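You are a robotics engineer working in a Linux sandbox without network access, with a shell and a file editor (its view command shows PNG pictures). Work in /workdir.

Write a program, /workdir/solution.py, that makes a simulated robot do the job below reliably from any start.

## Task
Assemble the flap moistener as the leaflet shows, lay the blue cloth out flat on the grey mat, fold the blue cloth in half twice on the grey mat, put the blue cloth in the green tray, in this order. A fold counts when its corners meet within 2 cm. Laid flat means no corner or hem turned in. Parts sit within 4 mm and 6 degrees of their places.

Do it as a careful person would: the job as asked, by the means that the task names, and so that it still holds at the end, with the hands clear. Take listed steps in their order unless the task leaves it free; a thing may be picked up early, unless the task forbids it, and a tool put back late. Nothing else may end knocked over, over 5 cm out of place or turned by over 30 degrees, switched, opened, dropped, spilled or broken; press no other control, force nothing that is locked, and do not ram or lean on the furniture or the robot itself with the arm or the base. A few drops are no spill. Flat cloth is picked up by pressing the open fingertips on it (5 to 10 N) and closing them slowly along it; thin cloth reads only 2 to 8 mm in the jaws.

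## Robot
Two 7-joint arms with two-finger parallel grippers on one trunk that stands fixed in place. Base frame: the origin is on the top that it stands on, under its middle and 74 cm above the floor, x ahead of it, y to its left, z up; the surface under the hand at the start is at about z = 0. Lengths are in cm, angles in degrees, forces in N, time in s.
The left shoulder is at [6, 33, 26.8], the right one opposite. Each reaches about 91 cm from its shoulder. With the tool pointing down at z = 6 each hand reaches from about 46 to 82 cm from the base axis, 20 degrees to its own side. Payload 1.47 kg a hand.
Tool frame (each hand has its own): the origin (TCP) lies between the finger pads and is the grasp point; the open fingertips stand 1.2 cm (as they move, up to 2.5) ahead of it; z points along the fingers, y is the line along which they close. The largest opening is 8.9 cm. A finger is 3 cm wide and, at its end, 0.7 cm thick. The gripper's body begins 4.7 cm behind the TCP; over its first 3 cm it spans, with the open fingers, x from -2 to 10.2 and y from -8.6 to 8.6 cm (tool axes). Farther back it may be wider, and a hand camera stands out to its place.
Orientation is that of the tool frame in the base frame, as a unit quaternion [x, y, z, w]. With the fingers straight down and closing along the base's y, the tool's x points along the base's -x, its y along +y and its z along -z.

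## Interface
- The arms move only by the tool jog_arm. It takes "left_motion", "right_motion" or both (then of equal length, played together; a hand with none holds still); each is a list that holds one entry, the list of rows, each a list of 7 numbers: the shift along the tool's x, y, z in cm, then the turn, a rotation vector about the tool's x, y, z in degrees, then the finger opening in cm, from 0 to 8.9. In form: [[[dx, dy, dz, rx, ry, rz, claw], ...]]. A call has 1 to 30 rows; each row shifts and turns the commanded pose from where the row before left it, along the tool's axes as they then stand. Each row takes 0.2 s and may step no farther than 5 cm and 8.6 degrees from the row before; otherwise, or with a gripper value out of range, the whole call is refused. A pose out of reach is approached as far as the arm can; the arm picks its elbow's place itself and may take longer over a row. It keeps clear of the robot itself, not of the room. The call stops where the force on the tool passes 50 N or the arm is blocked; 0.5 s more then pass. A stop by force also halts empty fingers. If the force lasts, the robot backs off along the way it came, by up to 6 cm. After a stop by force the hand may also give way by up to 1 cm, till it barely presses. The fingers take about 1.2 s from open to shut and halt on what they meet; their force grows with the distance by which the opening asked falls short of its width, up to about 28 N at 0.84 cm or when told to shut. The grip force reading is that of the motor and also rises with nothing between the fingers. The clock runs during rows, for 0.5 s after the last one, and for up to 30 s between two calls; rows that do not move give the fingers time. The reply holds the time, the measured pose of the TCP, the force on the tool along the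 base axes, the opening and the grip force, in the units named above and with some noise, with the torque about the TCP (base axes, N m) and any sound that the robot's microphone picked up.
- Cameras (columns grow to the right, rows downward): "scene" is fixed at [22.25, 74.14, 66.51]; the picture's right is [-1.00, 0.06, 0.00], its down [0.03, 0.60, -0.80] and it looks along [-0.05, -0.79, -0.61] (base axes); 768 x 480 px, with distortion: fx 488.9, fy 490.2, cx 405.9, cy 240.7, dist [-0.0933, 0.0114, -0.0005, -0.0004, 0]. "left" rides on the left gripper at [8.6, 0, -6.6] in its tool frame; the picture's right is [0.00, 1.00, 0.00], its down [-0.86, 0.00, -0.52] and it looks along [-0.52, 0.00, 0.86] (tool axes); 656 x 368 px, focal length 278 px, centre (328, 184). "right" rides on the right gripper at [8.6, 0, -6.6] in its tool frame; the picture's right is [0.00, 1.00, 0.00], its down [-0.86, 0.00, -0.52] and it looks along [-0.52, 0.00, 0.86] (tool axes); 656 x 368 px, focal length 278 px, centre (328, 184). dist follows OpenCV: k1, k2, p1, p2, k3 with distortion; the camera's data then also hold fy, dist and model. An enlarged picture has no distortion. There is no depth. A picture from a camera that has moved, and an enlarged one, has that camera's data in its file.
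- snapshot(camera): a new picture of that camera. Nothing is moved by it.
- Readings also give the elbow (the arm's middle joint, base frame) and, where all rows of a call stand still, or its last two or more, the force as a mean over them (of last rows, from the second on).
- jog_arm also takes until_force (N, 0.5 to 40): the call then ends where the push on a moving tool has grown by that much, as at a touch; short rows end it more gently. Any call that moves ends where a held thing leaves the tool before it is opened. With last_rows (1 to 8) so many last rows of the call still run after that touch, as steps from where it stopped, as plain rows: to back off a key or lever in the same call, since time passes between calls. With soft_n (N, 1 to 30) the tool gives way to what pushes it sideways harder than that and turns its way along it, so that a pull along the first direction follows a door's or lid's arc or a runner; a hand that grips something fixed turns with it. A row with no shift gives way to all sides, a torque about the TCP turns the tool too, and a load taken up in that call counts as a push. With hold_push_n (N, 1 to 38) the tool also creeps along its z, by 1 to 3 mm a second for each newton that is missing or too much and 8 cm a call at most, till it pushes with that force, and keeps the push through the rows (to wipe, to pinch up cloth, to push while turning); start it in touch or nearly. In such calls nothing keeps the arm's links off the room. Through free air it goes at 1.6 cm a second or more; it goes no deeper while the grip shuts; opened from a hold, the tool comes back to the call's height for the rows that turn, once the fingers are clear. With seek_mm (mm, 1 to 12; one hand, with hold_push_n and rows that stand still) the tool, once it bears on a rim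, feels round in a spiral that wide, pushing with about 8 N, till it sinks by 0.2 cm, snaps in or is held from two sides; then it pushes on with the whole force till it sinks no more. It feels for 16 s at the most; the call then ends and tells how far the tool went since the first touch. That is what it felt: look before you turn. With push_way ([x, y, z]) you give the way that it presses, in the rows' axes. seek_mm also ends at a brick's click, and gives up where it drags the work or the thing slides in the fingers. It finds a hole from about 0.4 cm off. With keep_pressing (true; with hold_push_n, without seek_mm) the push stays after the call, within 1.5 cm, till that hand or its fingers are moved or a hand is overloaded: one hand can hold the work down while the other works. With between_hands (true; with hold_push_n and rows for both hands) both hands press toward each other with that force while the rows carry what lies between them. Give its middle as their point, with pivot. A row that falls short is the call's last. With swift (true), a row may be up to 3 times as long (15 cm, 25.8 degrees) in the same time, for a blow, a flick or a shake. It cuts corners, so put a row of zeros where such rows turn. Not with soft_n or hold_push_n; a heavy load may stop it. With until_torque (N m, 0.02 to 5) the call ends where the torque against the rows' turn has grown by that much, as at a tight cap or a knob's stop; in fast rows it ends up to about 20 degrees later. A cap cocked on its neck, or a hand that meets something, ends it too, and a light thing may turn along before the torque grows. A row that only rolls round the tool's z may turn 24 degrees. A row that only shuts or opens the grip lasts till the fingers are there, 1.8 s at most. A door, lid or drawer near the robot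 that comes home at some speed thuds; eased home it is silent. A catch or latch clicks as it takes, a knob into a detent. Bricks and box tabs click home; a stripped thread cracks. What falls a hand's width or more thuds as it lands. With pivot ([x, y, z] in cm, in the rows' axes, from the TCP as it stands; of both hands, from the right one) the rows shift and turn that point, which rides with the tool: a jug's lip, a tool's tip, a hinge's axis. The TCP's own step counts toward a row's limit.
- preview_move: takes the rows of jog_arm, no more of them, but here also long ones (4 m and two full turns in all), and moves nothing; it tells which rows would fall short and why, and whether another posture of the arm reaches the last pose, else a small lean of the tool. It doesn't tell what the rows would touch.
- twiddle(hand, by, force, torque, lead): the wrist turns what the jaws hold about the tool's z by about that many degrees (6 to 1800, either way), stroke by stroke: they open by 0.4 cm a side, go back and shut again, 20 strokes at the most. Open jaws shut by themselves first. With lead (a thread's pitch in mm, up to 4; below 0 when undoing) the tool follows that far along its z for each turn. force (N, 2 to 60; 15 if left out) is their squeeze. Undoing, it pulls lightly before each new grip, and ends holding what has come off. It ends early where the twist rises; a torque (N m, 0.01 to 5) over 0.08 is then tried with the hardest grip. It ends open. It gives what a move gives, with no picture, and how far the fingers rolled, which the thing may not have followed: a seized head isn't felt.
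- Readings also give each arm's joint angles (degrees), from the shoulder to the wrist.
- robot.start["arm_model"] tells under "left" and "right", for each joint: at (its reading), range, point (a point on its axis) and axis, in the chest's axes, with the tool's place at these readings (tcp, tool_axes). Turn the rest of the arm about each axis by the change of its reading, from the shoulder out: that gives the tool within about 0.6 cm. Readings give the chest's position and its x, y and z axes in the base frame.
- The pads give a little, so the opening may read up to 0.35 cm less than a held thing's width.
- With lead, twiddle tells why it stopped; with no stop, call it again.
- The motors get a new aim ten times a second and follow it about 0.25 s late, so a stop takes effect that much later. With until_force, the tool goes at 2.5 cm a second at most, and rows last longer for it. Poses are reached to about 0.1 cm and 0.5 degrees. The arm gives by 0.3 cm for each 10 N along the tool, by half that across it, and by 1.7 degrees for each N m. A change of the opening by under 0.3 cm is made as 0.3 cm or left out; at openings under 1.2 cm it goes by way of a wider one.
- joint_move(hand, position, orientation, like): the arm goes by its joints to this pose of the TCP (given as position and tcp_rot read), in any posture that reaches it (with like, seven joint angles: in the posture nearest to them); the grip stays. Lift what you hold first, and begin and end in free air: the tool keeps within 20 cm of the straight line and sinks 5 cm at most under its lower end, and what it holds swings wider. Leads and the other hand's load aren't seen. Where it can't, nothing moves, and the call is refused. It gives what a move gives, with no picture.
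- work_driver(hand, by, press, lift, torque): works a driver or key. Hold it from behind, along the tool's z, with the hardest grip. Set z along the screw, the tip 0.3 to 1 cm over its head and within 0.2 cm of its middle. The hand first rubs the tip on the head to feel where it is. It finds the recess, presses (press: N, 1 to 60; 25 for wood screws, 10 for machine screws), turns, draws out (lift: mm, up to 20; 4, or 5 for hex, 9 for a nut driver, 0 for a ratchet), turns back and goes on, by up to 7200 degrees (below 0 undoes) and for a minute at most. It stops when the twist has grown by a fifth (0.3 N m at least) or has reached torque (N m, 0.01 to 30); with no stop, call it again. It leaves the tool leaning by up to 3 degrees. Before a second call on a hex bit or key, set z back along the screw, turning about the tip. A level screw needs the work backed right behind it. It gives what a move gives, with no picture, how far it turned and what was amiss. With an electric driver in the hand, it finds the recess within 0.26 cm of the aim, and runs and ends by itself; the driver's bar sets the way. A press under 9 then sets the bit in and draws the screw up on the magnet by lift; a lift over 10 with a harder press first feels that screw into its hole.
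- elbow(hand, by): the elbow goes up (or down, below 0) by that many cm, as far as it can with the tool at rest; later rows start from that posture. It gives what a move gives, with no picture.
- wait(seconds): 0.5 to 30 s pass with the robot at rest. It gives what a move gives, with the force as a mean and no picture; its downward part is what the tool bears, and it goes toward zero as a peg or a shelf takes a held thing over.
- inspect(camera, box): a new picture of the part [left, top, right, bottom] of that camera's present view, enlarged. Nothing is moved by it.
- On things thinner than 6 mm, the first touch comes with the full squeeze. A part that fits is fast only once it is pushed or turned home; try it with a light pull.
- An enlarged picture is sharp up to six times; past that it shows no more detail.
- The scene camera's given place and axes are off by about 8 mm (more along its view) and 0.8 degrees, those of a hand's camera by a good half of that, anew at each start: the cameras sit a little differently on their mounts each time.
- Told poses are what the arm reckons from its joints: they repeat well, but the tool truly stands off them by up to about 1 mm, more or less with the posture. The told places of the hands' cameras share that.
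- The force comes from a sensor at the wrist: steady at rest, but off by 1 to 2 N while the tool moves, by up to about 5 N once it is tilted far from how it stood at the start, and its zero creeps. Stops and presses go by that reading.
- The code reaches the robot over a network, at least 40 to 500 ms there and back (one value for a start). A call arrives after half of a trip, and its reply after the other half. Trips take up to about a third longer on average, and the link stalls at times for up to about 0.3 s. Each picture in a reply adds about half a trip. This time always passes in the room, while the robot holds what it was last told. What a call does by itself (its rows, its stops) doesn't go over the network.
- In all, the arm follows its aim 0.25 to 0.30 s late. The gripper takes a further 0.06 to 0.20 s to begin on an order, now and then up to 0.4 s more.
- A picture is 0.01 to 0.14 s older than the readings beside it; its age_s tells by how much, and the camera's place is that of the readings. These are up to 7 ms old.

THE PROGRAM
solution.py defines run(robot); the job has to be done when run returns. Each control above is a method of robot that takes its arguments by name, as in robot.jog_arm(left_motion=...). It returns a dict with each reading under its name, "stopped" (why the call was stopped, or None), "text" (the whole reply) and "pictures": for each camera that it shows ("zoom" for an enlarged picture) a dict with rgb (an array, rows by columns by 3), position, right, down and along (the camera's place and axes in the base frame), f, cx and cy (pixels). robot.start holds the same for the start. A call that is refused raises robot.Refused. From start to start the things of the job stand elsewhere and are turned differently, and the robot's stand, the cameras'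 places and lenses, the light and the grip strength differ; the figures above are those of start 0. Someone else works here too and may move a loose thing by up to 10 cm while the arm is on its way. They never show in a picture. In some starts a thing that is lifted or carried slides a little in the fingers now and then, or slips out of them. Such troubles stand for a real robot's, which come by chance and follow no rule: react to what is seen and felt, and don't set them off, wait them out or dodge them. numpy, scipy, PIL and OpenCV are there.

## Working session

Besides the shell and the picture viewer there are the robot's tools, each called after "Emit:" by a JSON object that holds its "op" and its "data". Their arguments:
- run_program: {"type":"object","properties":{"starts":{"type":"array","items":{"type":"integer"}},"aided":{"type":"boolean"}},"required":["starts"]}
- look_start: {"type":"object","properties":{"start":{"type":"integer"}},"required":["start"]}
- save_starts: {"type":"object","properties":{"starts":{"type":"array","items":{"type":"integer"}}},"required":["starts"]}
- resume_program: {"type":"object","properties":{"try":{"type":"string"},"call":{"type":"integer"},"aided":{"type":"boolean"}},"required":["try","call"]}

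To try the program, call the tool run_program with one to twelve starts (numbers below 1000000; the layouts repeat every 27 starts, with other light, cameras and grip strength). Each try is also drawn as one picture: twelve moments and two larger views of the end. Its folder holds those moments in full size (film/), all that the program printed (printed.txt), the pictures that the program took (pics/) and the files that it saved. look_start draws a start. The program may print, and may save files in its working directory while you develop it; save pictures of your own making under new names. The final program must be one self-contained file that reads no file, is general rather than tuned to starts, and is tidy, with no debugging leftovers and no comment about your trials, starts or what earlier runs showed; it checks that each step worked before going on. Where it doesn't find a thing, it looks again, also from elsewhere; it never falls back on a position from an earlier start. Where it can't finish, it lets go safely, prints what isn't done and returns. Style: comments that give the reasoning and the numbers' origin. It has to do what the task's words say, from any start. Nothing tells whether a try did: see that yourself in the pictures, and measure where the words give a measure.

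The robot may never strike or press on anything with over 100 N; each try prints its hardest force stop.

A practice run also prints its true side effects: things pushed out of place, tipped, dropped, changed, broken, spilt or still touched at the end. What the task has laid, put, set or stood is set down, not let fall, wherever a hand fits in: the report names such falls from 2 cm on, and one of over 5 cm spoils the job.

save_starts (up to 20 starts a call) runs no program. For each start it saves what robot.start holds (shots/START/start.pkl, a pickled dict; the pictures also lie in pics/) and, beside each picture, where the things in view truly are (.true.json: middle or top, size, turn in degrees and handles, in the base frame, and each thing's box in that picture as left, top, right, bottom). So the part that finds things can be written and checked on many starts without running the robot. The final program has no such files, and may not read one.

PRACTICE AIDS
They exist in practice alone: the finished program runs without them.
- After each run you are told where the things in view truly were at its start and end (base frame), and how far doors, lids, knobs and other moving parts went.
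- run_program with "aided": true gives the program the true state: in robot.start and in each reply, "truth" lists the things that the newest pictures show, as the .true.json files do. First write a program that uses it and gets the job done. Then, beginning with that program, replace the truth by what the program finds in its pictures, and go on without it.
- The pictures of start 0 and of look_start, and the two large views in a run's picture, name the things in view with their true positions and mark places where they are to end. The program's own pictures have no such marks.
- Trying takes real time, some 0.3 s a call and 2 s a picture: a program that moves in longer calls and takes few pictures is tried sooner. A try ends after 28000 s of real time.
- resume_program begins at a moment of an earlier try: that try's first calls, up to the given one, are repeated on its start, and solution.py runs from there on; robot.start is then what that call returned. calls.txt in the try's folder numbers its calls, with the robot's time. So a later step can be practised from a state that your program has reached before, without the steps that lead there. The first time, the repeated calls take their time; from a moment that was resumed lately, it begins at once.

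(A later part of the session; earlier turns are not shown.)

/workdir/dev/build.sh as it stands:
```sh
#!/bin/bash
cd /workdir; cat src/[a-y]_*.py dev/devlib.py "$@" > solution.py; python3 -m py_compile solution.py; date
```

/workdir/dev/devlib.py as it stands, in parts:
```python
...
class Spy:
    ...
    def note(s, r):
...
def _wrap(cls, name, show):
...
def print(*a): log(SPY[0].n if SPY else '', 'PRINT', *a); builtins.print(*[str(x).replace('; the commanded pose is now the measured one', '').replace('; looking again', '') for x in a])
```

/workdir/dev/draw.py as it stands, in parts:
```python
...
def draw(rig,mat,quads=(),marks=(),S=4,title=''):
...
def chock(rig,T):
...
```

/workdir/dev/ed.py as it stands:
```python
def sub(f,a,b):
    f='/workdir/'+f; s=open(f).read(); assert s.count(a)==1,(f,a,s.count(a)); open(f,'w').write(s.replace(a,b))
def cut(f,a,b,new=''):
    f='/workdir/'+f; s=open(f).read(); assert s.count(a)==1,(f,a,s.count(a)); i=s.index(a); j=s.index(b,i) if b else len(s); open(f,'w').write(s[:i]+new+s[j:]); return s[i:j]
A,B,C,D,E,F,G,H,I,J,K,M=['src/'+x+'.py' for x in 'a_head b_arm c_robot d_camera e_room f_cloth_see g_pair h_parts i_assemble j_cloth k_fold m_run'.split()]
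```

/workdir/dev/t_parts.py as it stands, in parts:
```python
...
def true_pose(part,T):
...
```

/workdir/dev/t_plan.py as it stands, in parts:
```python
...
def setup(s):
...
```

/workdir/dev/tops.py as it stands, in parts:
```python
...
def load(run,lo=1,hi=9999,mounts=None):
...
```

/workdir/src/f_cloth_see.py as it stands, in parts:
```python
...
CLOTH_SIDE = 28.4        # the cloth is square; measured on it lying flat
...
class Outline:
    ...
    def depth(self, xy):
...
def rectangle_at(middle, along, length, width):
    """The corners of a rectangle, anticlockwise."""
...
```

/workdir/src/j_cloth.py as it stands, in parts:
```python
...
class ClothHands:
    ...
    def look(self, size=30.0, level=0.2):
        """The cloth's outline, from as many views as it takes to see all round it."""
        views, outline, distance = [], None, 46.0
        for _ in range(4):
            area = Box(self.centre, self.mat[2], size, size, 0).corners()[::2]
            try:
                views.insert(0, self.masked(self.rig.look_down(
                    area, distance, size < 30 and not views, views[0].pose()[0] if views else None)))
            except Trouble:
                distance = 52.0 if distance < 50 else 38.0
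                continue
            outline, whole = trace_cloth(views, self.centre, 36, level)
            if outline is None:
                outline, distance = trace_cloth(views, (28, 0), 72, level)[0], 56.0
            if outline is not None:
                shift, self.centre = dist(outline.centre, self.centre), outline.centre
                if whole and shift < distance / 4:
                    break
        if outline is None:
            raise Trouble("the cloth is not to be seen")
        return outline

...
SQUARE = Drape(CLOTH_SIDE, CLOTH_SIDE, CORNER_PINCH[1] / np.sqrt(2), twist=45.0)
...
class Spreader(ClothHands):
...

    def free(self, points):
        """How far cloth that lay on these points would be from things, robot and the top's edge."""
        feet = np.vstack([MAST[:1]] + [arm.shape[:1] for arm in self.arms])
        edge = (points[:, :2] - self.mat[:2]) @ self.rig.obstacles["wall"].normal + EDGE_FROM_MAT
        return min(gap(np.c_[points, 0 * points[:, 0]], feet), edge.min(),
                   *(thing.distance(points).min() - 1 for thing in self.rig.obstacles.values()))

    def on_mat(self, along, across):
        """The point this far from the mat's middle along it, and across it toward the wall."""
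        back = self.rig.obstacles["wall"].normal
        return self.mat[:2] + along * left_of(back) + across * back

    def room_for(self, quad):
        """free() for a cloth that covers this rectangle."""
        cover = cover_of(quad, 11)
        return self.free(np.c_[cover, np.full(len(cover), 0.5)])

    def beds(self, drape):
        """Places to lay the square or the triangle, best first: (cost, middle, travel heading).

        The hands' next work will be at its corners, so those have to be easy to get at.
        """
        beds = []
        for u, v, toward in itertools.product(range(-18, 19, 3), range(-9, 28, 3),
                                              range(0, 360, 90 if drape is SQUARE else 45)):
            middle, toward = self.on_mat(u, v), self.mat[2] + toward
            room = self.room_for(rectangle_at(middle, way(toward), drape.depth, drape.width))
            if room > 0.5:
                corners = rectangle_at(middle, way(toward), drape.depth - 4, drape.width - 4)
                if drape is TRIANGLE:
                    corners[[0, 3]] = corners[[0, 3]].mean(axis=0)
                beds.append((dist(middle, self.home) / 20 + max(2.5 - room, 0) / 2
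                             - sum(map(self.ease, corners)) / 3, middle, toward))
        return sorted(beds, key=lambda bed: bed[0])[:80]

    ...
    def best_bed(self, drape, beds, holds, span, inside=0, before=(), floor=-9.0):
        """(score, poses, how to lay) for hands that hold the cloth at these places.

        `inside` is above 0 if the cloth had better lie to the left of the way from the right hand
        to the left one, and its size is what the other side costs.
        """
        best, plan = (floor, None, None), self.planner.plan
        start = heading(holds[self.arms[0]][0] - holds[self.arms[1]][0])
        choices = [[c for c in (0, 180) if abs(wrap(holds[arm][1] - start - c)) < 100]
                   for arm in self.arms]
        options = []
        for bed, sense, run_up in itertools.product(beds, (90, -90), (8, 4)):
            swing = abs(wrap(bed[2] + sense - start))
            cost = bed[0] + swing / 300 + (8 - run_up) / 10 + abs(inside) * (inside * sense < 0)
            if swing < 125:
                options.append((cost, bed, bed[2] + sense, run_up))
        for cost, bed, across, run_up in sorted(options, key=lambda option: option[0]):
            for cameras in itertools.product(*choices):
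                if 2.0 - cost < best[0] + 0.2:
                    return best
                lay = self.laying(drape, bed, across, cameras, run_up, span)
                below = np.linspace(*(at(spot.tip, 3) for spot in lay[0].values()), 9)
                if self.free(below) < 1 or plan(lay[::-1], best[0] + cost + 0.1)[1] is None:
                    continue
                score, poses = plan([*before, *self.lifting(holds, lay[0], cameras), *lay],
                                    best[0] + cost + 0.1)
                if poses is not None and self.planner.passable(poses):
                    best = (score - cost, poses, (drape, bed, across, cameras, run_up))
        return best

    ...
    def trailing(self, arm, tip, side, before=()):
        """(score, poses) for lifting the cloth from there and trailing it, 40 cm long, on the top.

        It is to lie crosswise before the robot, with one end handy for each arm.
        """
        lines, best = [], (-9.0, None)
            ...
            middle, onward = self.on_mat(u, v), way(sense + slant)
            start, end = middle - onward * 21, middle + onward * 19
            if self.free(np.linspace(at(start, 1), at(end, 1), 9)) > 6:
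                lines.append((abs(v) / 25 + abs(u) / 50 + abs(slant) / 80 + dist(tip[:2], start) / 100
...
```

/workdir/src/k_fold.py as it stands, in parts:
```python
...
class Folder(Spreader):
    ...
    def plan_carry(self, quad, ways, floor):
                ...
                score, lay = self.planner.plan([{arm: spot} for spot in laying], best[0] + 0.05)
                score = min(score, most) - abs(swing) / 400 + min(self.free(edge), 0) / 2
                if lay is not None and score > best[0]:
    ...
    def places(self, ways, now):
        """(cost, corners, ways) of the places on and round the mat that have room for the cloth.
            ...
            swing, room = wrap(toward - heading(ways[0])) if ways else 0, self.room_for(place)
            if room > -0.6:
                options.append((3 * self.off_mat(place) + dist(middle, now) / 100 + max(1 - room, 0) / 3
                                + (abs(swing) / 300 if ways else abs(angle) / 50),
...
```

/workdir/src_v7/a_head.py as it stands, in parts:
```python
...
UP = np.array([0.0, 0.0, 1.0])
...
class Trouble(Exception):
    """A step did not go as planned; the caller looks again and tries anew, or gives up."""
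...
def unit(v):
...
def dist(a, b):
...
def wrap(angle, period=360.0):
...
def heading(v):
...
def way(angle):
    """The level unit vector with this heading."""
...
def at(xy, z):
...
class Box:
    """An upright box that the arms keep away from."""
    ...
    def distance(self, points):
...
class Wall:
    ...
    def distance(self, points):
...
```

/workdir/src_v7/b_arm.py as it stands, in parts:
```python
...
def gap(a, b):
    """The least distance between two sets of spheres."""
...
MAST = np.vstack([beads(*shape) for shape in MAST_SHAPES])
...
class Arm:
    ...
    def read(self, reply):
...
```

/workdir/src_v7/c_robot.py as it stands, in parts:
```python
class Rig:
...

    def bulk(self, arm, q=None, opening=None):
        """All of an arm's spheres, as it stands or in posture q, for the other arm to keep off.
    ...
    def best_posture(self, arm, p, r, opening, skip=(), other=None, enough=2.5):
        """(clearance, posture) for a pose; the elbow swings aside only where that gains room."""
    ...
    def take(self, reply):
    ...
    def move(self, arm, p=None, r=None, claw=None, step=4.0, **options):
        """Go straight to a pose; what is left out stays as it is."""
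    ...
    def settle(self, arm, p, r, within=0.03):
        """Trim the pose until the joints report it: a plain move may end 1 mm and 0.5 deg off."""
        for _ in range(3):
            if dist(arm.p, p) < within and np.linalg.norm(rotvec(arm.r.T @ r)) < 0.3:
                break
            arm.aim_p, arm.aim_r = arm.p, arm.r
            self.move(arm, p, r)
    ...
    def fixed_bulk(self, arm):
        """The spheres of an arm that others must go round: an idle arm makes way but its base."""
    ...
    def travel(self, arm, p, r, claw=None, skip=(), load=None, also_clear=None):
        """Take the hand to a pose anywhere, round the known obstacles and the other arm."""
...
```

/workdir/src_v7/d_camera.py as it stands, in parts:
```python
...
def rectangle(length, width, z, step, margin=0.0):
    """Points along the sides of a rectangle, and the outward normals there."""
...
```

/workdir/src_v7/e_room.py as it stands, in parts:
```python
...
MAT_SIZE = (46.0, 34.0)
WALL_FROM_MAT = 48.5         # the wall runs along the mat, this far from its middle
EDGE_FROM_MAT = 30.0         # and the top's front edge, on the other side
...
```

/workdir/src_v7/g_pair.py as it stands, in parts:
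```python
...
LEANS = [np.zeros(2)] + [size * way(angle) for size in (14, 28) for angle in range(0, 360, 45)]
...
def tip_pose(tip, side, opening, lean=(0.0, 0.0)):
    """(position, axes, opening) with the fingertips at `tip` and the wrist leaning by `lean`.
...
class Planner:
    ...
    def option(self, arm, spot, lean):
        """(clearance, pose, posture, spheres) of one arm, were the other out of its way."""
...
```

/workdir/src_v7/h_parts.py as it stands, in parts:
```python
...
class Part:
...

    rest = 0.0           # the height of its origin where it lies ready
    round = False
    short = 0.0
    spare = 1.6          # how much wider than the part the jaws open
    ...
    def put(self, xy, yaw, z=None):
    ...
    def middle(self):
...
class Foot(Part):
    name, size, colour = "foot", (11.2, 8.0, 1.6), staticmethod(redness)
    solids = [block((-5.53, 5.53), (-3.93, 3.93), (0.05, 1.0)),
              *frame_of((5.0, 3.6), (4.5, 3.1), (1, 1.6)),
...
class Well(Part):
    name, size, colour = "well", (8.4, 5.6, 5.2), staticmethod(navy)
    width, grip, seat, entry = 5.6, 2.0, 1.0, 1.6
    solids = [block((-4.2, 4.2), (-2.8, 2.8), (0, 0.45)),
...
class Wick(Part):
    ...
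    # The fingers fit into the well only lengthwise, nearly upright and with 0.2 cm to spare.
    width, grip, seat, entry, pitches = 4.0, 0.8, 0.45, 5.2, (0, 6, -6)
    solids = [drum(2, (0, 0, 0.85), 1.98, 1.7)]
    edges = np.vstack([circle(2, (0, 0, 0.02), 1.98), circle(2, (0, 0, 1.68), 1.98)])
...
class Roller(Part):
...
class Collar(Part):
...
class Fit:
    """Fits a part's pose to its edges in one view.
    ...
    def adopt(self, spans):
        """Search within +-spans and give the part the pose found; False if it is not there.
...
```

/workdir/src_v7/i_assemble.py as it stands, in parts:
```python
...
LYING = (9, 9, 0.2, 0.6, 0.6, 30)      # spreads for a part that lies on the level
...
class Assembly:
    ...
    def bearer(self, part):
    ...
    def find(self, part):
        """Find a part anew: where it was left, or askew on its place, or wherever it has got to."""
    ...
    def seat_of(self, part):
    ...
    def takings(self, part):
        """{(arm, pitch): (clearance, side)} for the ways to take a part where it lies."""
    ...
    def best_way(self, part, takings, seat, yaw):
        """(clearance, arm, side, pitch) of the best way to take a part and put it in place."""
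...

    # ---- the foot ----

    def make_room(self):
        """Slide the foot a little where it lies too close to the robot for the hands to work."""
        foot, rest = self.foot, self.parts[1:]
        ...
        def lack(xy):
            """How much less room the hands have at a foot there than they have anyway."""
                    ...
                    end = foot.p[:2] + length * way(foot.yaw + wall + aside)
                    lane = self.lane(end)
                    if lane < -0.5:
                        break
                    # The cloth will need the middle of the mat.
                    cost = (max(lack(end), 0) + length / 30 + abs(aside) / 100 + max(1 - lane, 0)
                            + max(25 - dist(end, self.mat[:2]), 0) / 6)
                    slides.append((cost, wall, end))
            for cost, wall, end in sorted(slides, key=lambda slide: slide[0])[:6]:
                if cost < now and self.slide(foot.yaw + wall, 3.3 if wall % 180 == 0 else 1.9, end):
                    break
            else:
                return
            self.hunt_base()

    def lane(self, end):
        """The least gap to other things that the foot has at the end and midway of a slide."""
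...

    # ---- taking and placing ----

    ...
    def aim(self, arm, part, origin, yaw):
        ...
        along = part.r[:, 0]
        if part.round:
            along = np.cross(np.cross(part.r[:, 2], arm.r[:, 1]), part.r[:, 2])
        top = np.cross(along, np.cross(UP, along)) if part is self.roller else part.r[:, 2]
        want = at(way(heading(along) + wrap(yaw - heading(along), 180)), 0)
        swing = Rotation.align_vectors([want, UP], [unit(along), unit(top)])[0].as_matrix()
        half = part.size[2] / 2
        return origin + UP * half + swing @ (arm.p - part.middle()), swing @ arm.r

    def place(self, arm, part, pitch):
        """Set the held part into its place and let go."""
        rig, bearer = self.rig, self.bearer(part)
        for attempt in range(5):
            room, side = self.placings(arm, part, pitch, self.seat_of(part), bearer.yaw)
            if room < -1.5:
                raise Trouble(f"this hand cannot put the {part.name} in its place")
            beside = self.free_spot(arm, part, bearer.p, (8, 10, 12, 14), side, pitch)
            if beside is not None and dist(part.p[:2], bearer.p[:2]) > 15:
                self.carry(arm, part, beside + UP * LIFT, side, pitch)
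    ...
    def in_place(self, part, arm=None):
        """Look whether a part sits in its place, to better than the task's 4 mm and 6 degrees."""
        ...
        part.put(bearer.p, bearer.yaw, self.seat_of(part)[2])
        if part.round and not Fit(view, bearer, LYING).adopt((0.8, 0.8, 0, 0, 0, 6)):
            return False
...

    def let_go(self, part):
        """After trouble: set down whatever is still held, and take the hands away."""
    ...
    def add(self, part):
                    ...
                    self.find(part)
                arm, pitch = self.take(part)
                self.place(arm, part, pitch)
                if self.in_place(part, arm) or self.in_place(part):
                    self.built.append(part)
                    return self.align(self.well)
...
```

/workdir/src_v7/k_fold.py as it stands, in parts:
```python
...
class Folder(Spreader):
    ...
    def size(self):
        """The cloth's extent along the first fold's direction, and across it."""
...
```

```bash
cd /workdir/dev; python3 - <<'EOF'
from ed import *
sub(H,'''    rest = 0.0           # the height of its origin where it lies ready
''','''    rest = 0.0           # the height of its origin where it lies ready
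    floor = 0.0          # how high over its origin a fingertip lands in its middle
''')
sub(H,'''    name, size, colour = "foot", (11.2, 8.0, 1.6), staticmethod(redness)
''','''    name, size, colour, floor = "foot", (11.2, 8.0, 1.6), staticmethod(redness), 1.0
''')
sub(H,'''    name, size, colour = "well", (8.4, 5.6, 5.2), staticmethod(navy)
''','''    name, size, colour, floor = "well", (8.4, 5.6, 5.2), staticmethod(navy), 0.5
''')
sub(H,'''    width, grip, seat, entry, pitches = 4.0, 0.8, 0.45, 5.2, (0, 6, -6)
''','''    width, grip, seat, entry, pitches, floor = 4.0, 0.8, 0.5, 5.2, (0, 6, -6), 1.7
''')
sub(I,"lane = self.lane(end)","lane = self.lane(foot, end)")
sub(I,"slides.append((cost, wall, end))","""# The foot is heavy, so the fingertips draw it by a wall of its pocket.
                    slides.append((cost, end, way(foot.yaw + wall) * (1.9 if wall % 180 else 3.3)))""")
sub(I,'''            for cost, wall, end in sorted(slides, key=lambda slide: slide[0])[:6]:
                if cost < now and self.slide(foot.yaw + wall, 3.3 if wall % 180 == 0 else 1.9, end):
                    break
            else:
                return
''','''            if not any(cost < now and self.slide(foot, end, offset)
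                       for cost, end, offset in sorted(slides, key=lambda slide: slide[0])[:6]):
                return
''')
sub(I,"    # ---- the foot ----","    # ---- sliding ----")
cut(I,'''    def lane(self''','''    # ---- taking and placing''','''    def draw_out(self, part, now):
        """Slide a part that is hemmed in to where a hand has more room than `now`, if there is any."""
        lying, ends = part.p, []
        for bearing, length in itertools.product(range(0, 360, 30), (4, 8)):
            end = lying[:2] + length * way(bearing)
            if self.lane(part, end) > 0.5:
                part.p = at(end, lying[2])
                room = self.best_way(part, self.takings(part), self.seat_of(part), self.bearer(part).yaw)[0]
                ends.append((min(room, 1.5) - length / 20, end))
                part.p = lying
        return any(room > now + 0.7 and self.slide(part, end)
                   for room, end in sorted(ends, key=lambda end: -end[0])[:4])

    def lane(self, part, end):
        """The least gap to other things that a part has at the end and midway of a slide."""
        rim = part.outline[::3, :3] @ part.r.T * (1, 1, 0) + UP * 0.9
        points = np.vstack([rim + at(part.p[:2] + (end - part.p[:2]) * s, 0) for s in (0.5, 1)])
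        robot = np.vstack([MAST[:1]] + [arm.shape[:1] for arm in self.rig.arms.values()])
        return min(gap(np.c_[points, np.ones(len(points))], robot),
                   *(thing.distance(points).min() for name, thing in self.rig.obstacles.items()
                     if name != part.name))

    def slide(self, part, end, offset=np.zeros(2)):
        """Draw a part to `end` with the shut fingertips pressed on it, this far off its middle.

        False if no hand can. Between the well's high walls the fingers have to stand upright.
        """
        rig, walled = self.rig, dist(part.p[:2], self.well.p[:2]) < 2.5
        start = at(part.p[:2] + offset, part.p[2] + part.floor)
        shift, high = at(end - part.p[:2] + unit(offset) * 0.3, 0), UP * (8 if walled else 4)
        along = heading(offset) if offset.any() else (self.well if walled else part).yaw
        skip, options = [other.name for other in self.parts if dist(other.p, part.p) < 4], []
        for arm, side, lean in itertools.product(
                rig.arms.values(), range(90, 450, 180 if offset.any() else 90), LEANS[:1] if walled else LEANS):
            p, r, _ = tip_pose(start, along + side, 0, lean)
            other = rig.fixed_bulk(rig.other(arm))
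            room = min(rig.best_posture(arm, p + step, r, 0, skip, other)[0] for step in (0 * UP, high, shift))
            options.append((min(room, 2) - np.linalg.norm(lean) / 30 - (side % 180 == 0) / 3, arm, p, r))
        room, arm, p, r = max(options, key=lambda option: option[0])
        if room < -1:
            return False
        rig.travel(arm, p + high, r, 0, skip)
        rig.move(arm, p + (5.5 if walled else 1.2) * UP)
        rig.move(arm, p - 0.5 * UP, step=0.25, until_force=2.5)
        if arm.p[2] - p[2] < 0.95:
            rig.move(arm, arm.aim_p + shift, step=0.4, hold_push_n=3)
            part.p = at(end, part.p[2])
        rig.move(arm, arm.aim_p + at(unit(offset) * -0.4, 0.4))
        rig.move(arm, arm.aim_p + high + 2 * UP, step=1.5)
        self.note()
        return True

''')
sub(I,'''        for _ in range(3):
            room, arm, side, pitch = self.best_way(part, self.takings(part), self.seat_of(part),
                                                   self.bearer(part).yaw)
''','''        for _ in range(4):
            room, arm, side, pitch = self.best_way(part, self.takings(part), self.seat_of(part),
                                                   self.bearer(part).yaw)
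            if room < -0.7 and part.p[2] < 0.5 and part is not self.roller and self.draw_out(part, room):
                self.find(part)
                continue
''')
cut(I,'''        if part.round and not Fit(view, bearer''','''    def let_go(''','''        if part.round:
            # Only the wick's top shows, which tells little of its height and lean. But down in the
            # well it can only lie level, so what matters is whether it lies in the middle.
            if not Fit(view, bearer, LYING).adopt((0.8, 0.8, 0, 0, 0, 6)):
                return False
            part.put(bearer.p, bearer.yaw, self.seat_of(part)[2])
            fit = Fit(view, part, (9, 9, 0.06, 0.5, 0.5, 30), screens=self.built, least=0.3)
            return fit.adopt((1.6, 1.6, 0, 0, 0, 0)) and dist(part.p, self.seat_of(part)) < 0.36
        seen = Fit(view, part, (9, 9, 0.6, 4, 4, 30), screens=self.built, least=0.3).adopt(
            (1.6, 1.6, 0.8, 0, 0, 12))
        miss = part.middle() - self.seat_of(part) - UP * part.size[2] / 2
        lean = abs(part.r[2, 0]) if part is self.roller else np.hypot(*part.r[:2, 2])
        # The other parts lie level at the right height only when they are in their places.
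        return (seen and np.hypot(*miss[:2]) < 0.5 and abs(miss[2]) < 0.3 and lean < np.radians(4)
                and abs(wrap(part.yaw - bearer.yaw, 180)) < 4)

''')
sub(I,'''                arm, pitch = self.take(part)
                self.place(arm, part, pitch)
                if self.in_place(part, arm) or self.in_place(part):
''','''                if part.round and dist(part.p, self.seat_of(part)) < 1.9:
                    # The jaws cannot get round a wick that lies in the well: they push it instead.
                    arm = None
                    if not self.in_place(part) and not self.slide(part, self.well.p[:2]):
                        raise Trouble("no hand can get at the wick")
                else:
                    arm, pitch = self.take(part)
                    self.place(arm, part, pitch)
                if self.in_place(part, arm) or self.in_place(part):
''')
EOF
cat tail.py | head -3; grep -n "_wrap(" devlib.py full.py clothlog.py | cut -c1-140; cat /tmp/a.txt /tmp/b.txt
```

```text
run = guarded(run)
devlib.py:51:def _wrap(cls, name, show):
devlib.py:64:_wrap(Fit, 'adopt', _fit)
devlib.py:65:_wrap(Assembly, 'take', lambda s, a, r: '%s %s pitch %s open %s' % (a[0].name, r[0].name, r[1], r[0].opening))
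devlib.py:66:_wrap(Assembly, 'insert', lambda s, a, r: '%s %s' % (a[1].name, r))
devlib.py:67:_wrap(Assembly, 'in_place', lambda s, a, r: '%s %s %s' % (a[0].name, r, (a[0].p - s.seat_of(a[0])) @ s.bearer(a[0]).r))
devlib.py:68:_wrap(Assembly, 'slide', lambda s, a, r: '%s %s' % (a, r))
devlib.py:69:_wrap(Assembly, 'make_room', lambda s, a, r: '')
devlib.py:70:_wrap(Assembly, 'hunt', lambda s, a, r: a[0].name)
full.py:14:_wrap(Folder, 'fold', lambda s, a, r: 'toward %.0f lean %s' % (heading(a[3]), [np.round(np.degrees(a[1][7][x][1][:2, 2] @ np.arra
full.py:15:_wrap(Folder, 'carry', lambda s, a, r: '')
full.py:16:_wrap(Folder, 'bring', lambda s, a, r: '%s -> %s' % (a[0].centre, s.centre))
full.py:17:_wrap(ClothHands, 'stroke', lambda s, a, r: '%s %.1f %s' % (a[0], a[2], r))
full.py:18:_wrap(Folder, 'plan_next', lambda s, a, r: None if a[2] != -1.5 or sys._getframe(2).f_code.co_name != 'step' else '%.2f' % r[0])
clothlog.py:9:_wrap(ClothHands, 'look', _look)
clothlog.py:10:_wrap(ClothHands, 'pinched', lambda s, a, r: '%s +%.1f %s o %.2f f %s' % (a[0].name, a[1], a[0].tips(), a[0].opening, a[0].fo
clothlog.py:11:_wrap(ClothHands, 'still_there', lambda s, a, r: None if min(x[1] for x in s.agreement) > 0.85 else '%s %s' % (r, np.array(s.
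clothlog.py:12:_wrap(Spreader, 'stretch', lambda s, a, r: '%.1f %s %s' % (r, s.arms[0].force, s.arms[1].force))
clothlog.py:13:_wrap(Spreader, 'spread', lambda s, a, r: '%s %s %s' % (a[3], a[4], r))
clothlog.py:14:_wrap(Spreader, 'trail', lambda s, a, r: '')
clothlog.py:30:_wrap(ClothHands, 'left_behind', lambda s, a, r: '%s %.2f' % (a[0].name, r))
6 t70 beds 0/48 | half [ 0. -6.] 0 over 4.1 sc 0.5 | quarter over -6.0 carry 1.9 | flat [-4. -2.] over -0.8 sc 0.7 bed [-6.  0.] 45 on [-4. -0.]
18 t116 beds 80/80 | half [-8. 14.] 0 over 12.1 sc 1.1 | quarter over 2.0 carry 1.9 | flat [-10.   4.] over 1.2 sc 1.0 bed [-6.  8.] 45 on [-8.  2.]
```

```bash
cd /workdir/dev; cat > t_y.py <<'EOF'
from t_room import *
rig,T,mat,job=setup(6); chock(rig,T); print(mat, rig.obstacles['wall'].normal, job.on_mat(1,0)-mat[:2])
for v in range(-17,8,2): print('%3d'%v,*['%5.1f'%job.room_for(rectangle_at(job.on_mat(u,v),way(mat[2]),28.4,28.4)) for u in range(-30,6,2)])
print(MAST[:2], rig.arms['left'].shape[:1], EDGE_FROM_MAT)
cv2.imwrite('../view/a.png',draw(rig,mat,[rectangle_at(job.on_mat(-4,-2),way(mat[2]),28.4,28.4)],S=5))
EOF
OMP_NUM_THREADS=1 python3 t_y.py; ls ../shots/6/pics; cat /tmp/a.txt /tmp/b.txt
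```

```text
[16.   6.6 45. ] [-0.7  0.7] [-0.7 -0.7]
-17  -1.5  -1.5  -1.5  -1.5  -1.5  -1.5  -1.5  -1.5  -1.5  -1.5  -1.5  -1.5  -1.5  -1.2  -1.2  -1.2  -1.2  -1.2
-15  -1.5  -1.5  -1.5  -1.5  -1.5  -1.5  -1.5  -1.5  -1.5  -1.5  -1.5  -1.5  -1.5   0.0   0.8   0.8   0.8   0.8
-13  -1.5  -1.5  -1.5  -1.5  -1.5  -1.5  -1.5  -1.5  -1.5  -1.5  -1.5  -1.5  -1.5  -0.1   0.6  -0.2  -0.5  -0.5
-11  -1.5  -1.5  -1.5  -1.5  -1.5  -1.5  -1.5  -1.5  -1.5  -1.5  -1.5  -1.5  -1.5  -0.3  -0.9  -2.1  -2.5  -2.5
 -9  -1.5  -1.5  -1.5  -1.5  -1.5  -1.5  -1.5  -1.5  -1.5  -1.5  -1.5  -1.5  -1.5  -0.2  -1.9  -3.7  -4.5  -4.3
 -7  -1.5  -1.5  -1.5  -1.5  -1.5  -1.5  -1.5  -1.5  -1.5  -1.5  -1.5  -1.5  -1.5  -0.2  -2.1  -4.1  -5.2  -5.0
 -5  -1.5  -1.5  -1.5  -1.5  -1.5  -1.5  -1.5  -1.5  -1.5  -1.5  -1.5  -1.5  -1.5  -0.2  -2.2  -4.1  -5.4  -5.2
 -3  -1.5  -1.5  -1.5  -1.5  -1.5  -1.5  -1.5  -1.5  -1.5  -1.5  -1.5  -1.5  -1.5  -0.1  -2.0  -3.8  -4.7  -4.6
 -1  -1.5  -1.5  -1.5  -1.5  -1.5  -1.5  -1.5  -1.5  -1.5  -1.5  -1.5  -1.5  -1.2  -0.1  -2.1  -4.0  -5.0  -4.8
  1  -1.5  -1.5  -1.5  -1.5  -1.5  -1.5  -1.4  -1.5  -1.5  -1.5  -1.5  -1.5  -0.7  -0.2  -2.2  -4.2  -5.5  -5.2
  3  -1.5  -1.5  -0.8  -0.0   0.2   0.2  -0.1   0.1   0.3  -0.1   0.0   0.2   0.1  -0.1  -2.1  -4.0  -5.0  -4.9
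  5  -1.5  -1.5  -0.7  -0.2   0.0   0.2   0.4   0.5   0.7   0.9   1.1   1.3   1.3  -0.1  -2.0  -3.8  -4.7  -4.6
  7  -1.5  -1.5  -1.5  -1.5  -1.5  -1.5  -1.4  -1.2  -1.0  -0.8  -0.6  -0.6  -0.6  -0.5  -2.2  -4.1  -5.3  -5.1
[[0. 0. 0. 6.]
 [0. 0. 6. 6.]] [[ 6.  33.   2.   5.4]] 30.0
000_left.json
000_left.png
000_left.true.json
000_right.json
000_right.png
000_right.true.json
000_scene.json
000_scene.png
000_scene.true.json
6 t70 beds 0/48 | half [ 0. -6.] 0 over 4.1 sc 0.5 | quarter over -6.0 carry 1.9 | flat [-4. -2.] over -0.8 sc 0.7 bed [-6.  0.] 45 on [-4. -0.]
18 t116 beds 80/80 | half [-8. 14.] 0 over 12.1 sc 1.1 | quarter over 2.0 carry 1.9 | flat [-10.   4.] over 1.2 sc 1.0 bed [-6.  8.] 45 on [-8.  2.]
```

View /workdir/view/a.png

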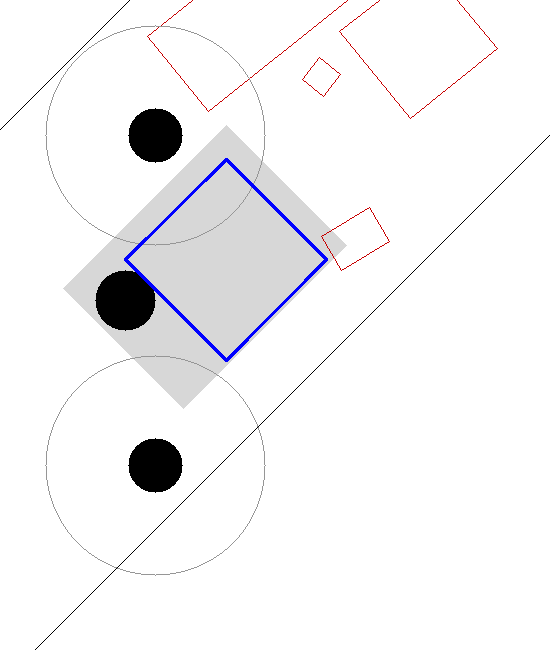

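View /workdir/shots/6/pics/000_scene.png

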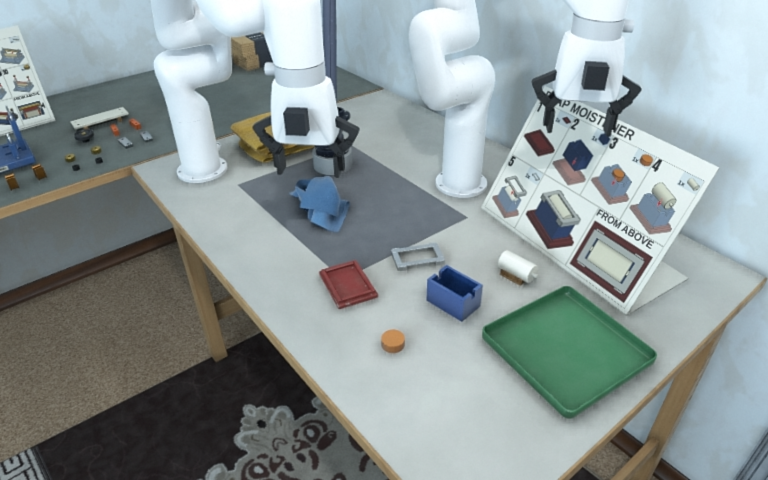

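```bash
cd /workdir; python3 -c "
import json,glob
for f in glob.glob('shots/6/pics/*.true.json'):
    for t in json.load(open(f))['things']: print(f[-16:-10],t['name'],t.get('centre',t.get('top')),t.get('yaw'),t.get('size'))
"; cat src/e_room.py | sed -n '1,205p' | grep -n "EDGE_FROM_MAT\|def \|wall" 
```

```text
_scene moistener foot [46.1, 12.2, 0.8] 31.0 [11.2, 8.0, 1.6]
_scene blue well [48.9, 32.4, 2.6] 53.0 [8.4, 5.6, 5.2]
_scene felt wick [60.2, 22.5, 0.9] -66.0 [4.0, 4.0, 1.7]
_scene white roller [39.4, 44.5, 2.2] 143.0 [3.8, 3.8, 8.8]
_scene steel collar [36.3, 24.8, 0.6] -70.0 [9.8, 6.3, 1.1]
_scene blue cloth [20.0, 0.9, 2.6] None None
_scene grey mat [16.0, 6.6, 0.0] 45.0 [46.0, 34.0]
_scene green tray [58.7, 52.0, 0.4] 39.0 [20.8, 20.8]
_scene moistener leaflet [26.9, 58.4, 13.3] 39.0 [42.0, 19.3, 26.5]
_scene roller chock [39.3, 44.6, 0.6] 52.0 [5.0, 4.8, 1.2]
_scene green tray [58.7, 52.0, 1.1] 39.0 [21.4, 21.4, 2.2]
_right moistener foot [46.1, 12.2, 0.8] 31.0 [11.2, 8.0, 1.6]
_right blue well [48.9, 32.4, 2.6] 53.0 [8.4, 5.6, 5.2]
_right felt wick [60.2, 22.5, 0.9] -66.0 [4.0, 4.0, 1.7]
_right white roller [39.4, 44.5, 2.2] 143.0 [3.8, 3.8, 8.8]
_right steel collar [36.3, 24.8, 0.6] -70.0 [9.8, 6.3, 1.1]
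_right blue cloth [20.0, 0.9, 2.6] None None
_right grey mat [16.0, 6.6, 0.0] 45.0 [46.0, 34.0]
_right green tray [58.7, 52.0, 0.4] 39.0 [20.8, 20.8]
_right moistener leaflet [26.9, 58.4, 13.3] 39.0 [42.0, 19.3, 26.5]
_right roller chock [39.3, 44.6, 0.6] 52.0 [5.0, 4.8, 1.2]
_right green tray [58.7, 52.0, 1.1] 39.0 [21.4, 21.4, 2.2]
0_left moistener foot [46.1, 12.2, 0.8] 31.0 [11.2, 8.0, 1.6]
0_left blue well [48.9, 32.4, 2.6] 53.0 [8.4, 5.6, 5.2]
0_left felt wick [60.2, 22.5, 0.9] -66.0 [4.0, 4.0, 1.7]
0_left white roller [39.4, 44.5, 2.2] 143.0 [3.8, 3.8, 8.8]
0_left steel collar [36.3, 24.8, 0.6] -70.0 [9.8, 6.3, 1.1]
0_left blue cloth [20.0, 0.9, 2.6] None None
0_left grey mat [16.0, 6.6, 0.0] 45.0 [46.0, 34.0]
0_left green tray [58.7, 52.0, 0.4] 39.0 [20.8, 20.8]
0_left moistener leaflet [26.9, 58.4, 13.3] 39.0 [42.0, 19.3, 26.5]
0_left roller chock [39.3, 44.6, 0.6] 52.0 [5.0, 4.8, 1.2]
0_left green tray [58.7, 52.0, 1.1] 39.0 [21.4, 21.4, 2.2]
2:# The room: mat, camera calibration, leaflet and wall
6:WALL_FROM_MAT = 48.5         # the wall runs along the mat, this far from its middle
7:EDGE_FROM_MAT = 30.0         # and the top's front edge, on the other side
12:def brightness(view):
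16:def find_mat(views):
30:def calibrate(views, mat):
50:        def misses(state):
64:def raised_points(views):
86:def find_leaflet(views):
113:def hide_leaflet(view, leaflet):
125:def patch(views, cue, level, z, least_area, kind=Box):
137:def tint(view, red, green, blue):
145:def yellowness(view):
149:def greenness(view):
153:def find_tray(rig, views):
168:def survey_pose(arm, pitch, spin):
176:def survey(rig):
197:    rig.obstacles.update(leaflet=leaflet, wall=Wall(mat[:2] + back * WALL_FROM_MAT, back))
```

```bash
cd /workdir/dev; pkill -f t_all.py; cat /tmp/a.txt /tmp/b.txt; python3 - <<'EOF'
from ed import *
sub(C,'''    def bulk(self, arm''','''    def free(self, points, skip=()):
        """How far something that lay on these points would be from things, robot and the top's edge."""
        feet = np.vstack([MAST[:1]] + [arm.shape[:1] for arm in self.arms.values()])
        edge = WALL_FROM_MAT + EDGE_FROM_MAT - self.obstacles["wall"].distance(points).max()
        return min(gap(np.c_[points, np.zeros(len(points))], feet), edge,
                   *(thing.distance(points).min() for name, thing in self.obstacles.items()
                     if name not in skip))

    def bulk(self, arm''')
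cut(J,'    def free(self','    def on_mat(')
sub(J,'''        """free() for a cloth that covers this rectangle."""''','''        """How far a cloth that covered this rectangle would be from everything else."""''')
sub(J,"return self.free(np.c_[cover","return self.rig.free(np.c_[cover")
sub(J,"if room > 0.5:","if room > 0:")
sub(J,"max(2.5 - room, 0) / 2","max(3 - room, 0) / 2")
sub(J,"if self.free(below) < 1 or","if self.rig.free(below) < 1.5 or")
sub(J,"if self.free(np.linspace(at(start, 1), at(end, 1), 9)) > 6:","if self.rig.free(np.linspace(at(start, 1), at(end, 1), 9)) > 6:")
sub(K,"min(self.free(edge), 0) / 2","min(self.rig.free(edge) - 1, 0) / 2")
sub(K,"if room > -0.6:","if room > -0.3:")
sub(K,"max(1 - room, 0) / 3","max(1.5 - room, 0) / 3")
cut(I,'''        robot = np.vstack([MAST[:1]] + [arm''','''    def slide(''','''        return self.rig.free(points, [part.name])

''')
sub(I,'"""Slide the foot a little where it lies too close to the robot for the hands to work."""','"""Slide the foot a little if the hands cannot work at it, or if it is in the cloth\'s way."""')
sub(I,'''        for _ in range(3):
            now = lack(foot.p)
''','''        # The flat cloth may need the end of the mat that is farthest from the mast.
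        along = way(self.mat[2]) * np.sign(way(self.mat[2]) @ self.mat[:2])
        bed = Box(self.mat[:2] + along * (MAT_SIZE[0] - CLOTH_SIDE) / 2, self.mat[2], CLOTH_SIDE, CLOTH_SIDE, 1)

        def crowding(xy):
            return max(12 - bed.distance(at(xy, 0.5)[None])[0], 0) / 6

        for _ in range(3):
            now = max(lack(foot.p), 0) + crowding(foot.p)
''')
sub(I,"if lane < -0.5:","if lane < 0:")
sub(I,'''                    # The cloth will need the middle of the mat.
                    cost = (max(lack(end), 0) + length / 30 + abs(aside) / 100 + max(1 - lane, 0)
                            + max(25 - dist(end, self.mat[:2]), 0) / 6)
''','''                    cost = (max(lack(end), 0) + length / 30 + abs(aside) / 100 + max(1.3 - lane, 0)
                            + max(crowding(end), (25 - dist(end, self.mat[:2])) / 6))
''')
sub(I,"if self.lane(part, end) > 0.5:","if self.lane(part, end) > 0.8:")
# dev wrappers
s=open('clothlog.py').read().split('\n')
s=[l for l in s if not any(k in l for k in ("'pinched'","'left_behind'","'still_there'","_lay = "))]
s='\n'.join(s).replace("lambda s, a, r: '%s %s %s' % (a[3], a[4], r))","lambda s, a, r: '%s %s %s' % (round(a[3].width), a[4], r))")
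s+='''_wrap(ClothHands, 'pinch', lambda s, a, r: ' '.join('%s %.2f' % (x.name[0], x.opening) for x in a[0]))
_wrap(ClothHands, 'slide', lambda s, a, r: '%s -> %s by %.0f' % (a[0].centre.round(), a[1].round(), a[2]))
_wrap(ClothHands, 'cure', lambda s, a, r: '%s cut %.1f try %d %s' % (a[1].round(), -a[0].depth(a[1]), a[2], r))
'''
open('clothlog.py','w').write(s)
s=open('full.py').read()
s=s.replace("_wrap(Folder, 'bring', lambda s, a, r: '%s -> %s' % (a[0].centre, s.centre))","_wrap(Folder, 'halve', lambda s, a, r: 'bed %s %d' % (a[3][1][1].round(), a[3][1][2]))").replace("a[2] != -1.5","a[2] != -2.5")
s=s.replace("_wrap(ClothHands, 'stroke', lambda s, a, r: '%s %.1f %s' % (a[0], a[2], r))","_wrap(ClothHands, 'stroke', lambda s, a, r: 'K %s' % r if s.ways else None)")
open('full.py','w').write(s)
s=open('devlib.py').read().replace("lambda s, a, r: '%s %s' % (a, r))","lambda s, a, r: '%s %s %s' % (a[0].name, a[1:], r))")
open('devlib.py','w').write(s)
EOF
cat > t_y.py <<'EOF'
from t_room import *
import sys,time
np.set_printoptions(precision=1,suppress=True)
for s in map(int,sys.argv[1:]):
    rig,T,mat,job=setup(s); chock(rig,T); rig.obstacles.pop('moistener foot'); t=time.time()
    A=object.__new__(Assembly); A.rig,A.mat=rig,mat; A.foot,A.well,A.wick,A.roller,A.collar=A.parts=(Foot(),Well(),Wick(),Roller(),Collar()); A.built=[A.foot]; A.tried=[]
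    try:
        for p in A.parts: p.put(*true_pose(p,T))
    except KeyError as e: print(s,'missing',e); continue
    A.note(); p0=A.foot.p.copy(); moves=[]
    def sl(part,end,off=None): part.p=at(end,0); A.note(); moves.append(end); return True
    A.slide=sl; A.hunt_base=lambda:None; A.make_room()
    for p in A.parts[1:]: p.put(A.foot.p,A.foot.yaw,1)
    A.note(); print(s,p0,moves,'beds',len(job.beds(SQUARE)),[round(b[0],1) for b in job.beds(SQUARE)[:1]],'t %.0f'%(time.time()-t),flush=True)
EOF
(OMP_NUM_THREADS=1 python3 t_y.py 6 8 12 0 1 2 4 > /tmp/a.txt 2>&1 &  OMP_NUM_THREADS=1 python3 t_y.py 3 18 22 25 9 13 17 > /tmp/b.txt 2>&1; wait); cat /tmp/a.txt /tmp/b.txt
```

```text
6 t70 beds 0/48 | half [ 0. -6.] 0 over 4.1 sc 0.5 | quarter over -6.0 carry 1.9 | flat [-4. -2.] over -0.8 sc 0.7 bed [-6.  0.] 45 on [-4. -0.]
8 t91 beds 64/80 | half [-6. 12.] 0 over 10.1 sc 0.6 | quarter over 0.0 carry 1.9 | flat [-8.  4.] over 4.4 sc 1.5 bed [-6.  8.] 45 on [-6.  0.]
18 t116 beds 80/80 | half [-8. 14.] 0 over 12.1 sc 1.1 | quarter over 2.0 carry 1.9 | flat [-10.   4.] over 1.2 sc 1.0 bed [-6.  8.] 45 on [-8.  2.]
6 [46.1 12.2  0. ] [array([55.1, 13.1])] beds 80 [np.float64(2.3)] t 1
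8 [ 26.1 -35.    0. ] [array([ 28.3, -43.7])] beds 80 [1.4] t 3
12 [ 25.5 -39.3   0. ] [array([ 27.2, -45.1])] beds 80 [1.2] t 3
0 [  4.8 -13.    0. ] [array([ 12.3, -18. ])] beds 80 [0.4] t 3
1 [19.8 -6.2  0. ] [] beds 80 [0.6] t 1
2 [27.2 -5.6  0. ] [] beds 80 [0.6] t 1
4 [20.  -5.3  0. ] [] beds 80 [0.6] t 1
3 [ 19.2 -39.1   0. ] [array([ 24.4, -42.1]), array([ 21.4, -47.3])] beds 80 [np.float64(1.9)] t 6
18 [ 23.7 -43.7   0. ] [] beds 80 [1.3] t 1
22 [ 24.  -39.8   0. ] [array([ 19.8, -47.7])] beds 80 [1.3] t 3
25 [ 23.8 -44.1   0. ] [] beds 80 [np.float64(1.7)] t 1
9 [  1.  -16.6   0. ] [array([  1.6, -13.7])] beds 80 [1.0] t 4
13 [11.2 -6.9  0. ] [array([10.8, -9.9])] beds 80 [np.float64(0.7)] t 4
17 [ 10.7 -11.5   0. ] [] beds 80 [0.5] t 1
```

```bash
cd /workdir/dev; ./build.sh dev/clothlog.py dev/full.py dev/tail.py; cd ..; python3 -m pyflakes solution.py 2>/dev/null | head; cp -r src src_v8
```

```text
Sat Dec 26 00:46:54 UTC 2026
```

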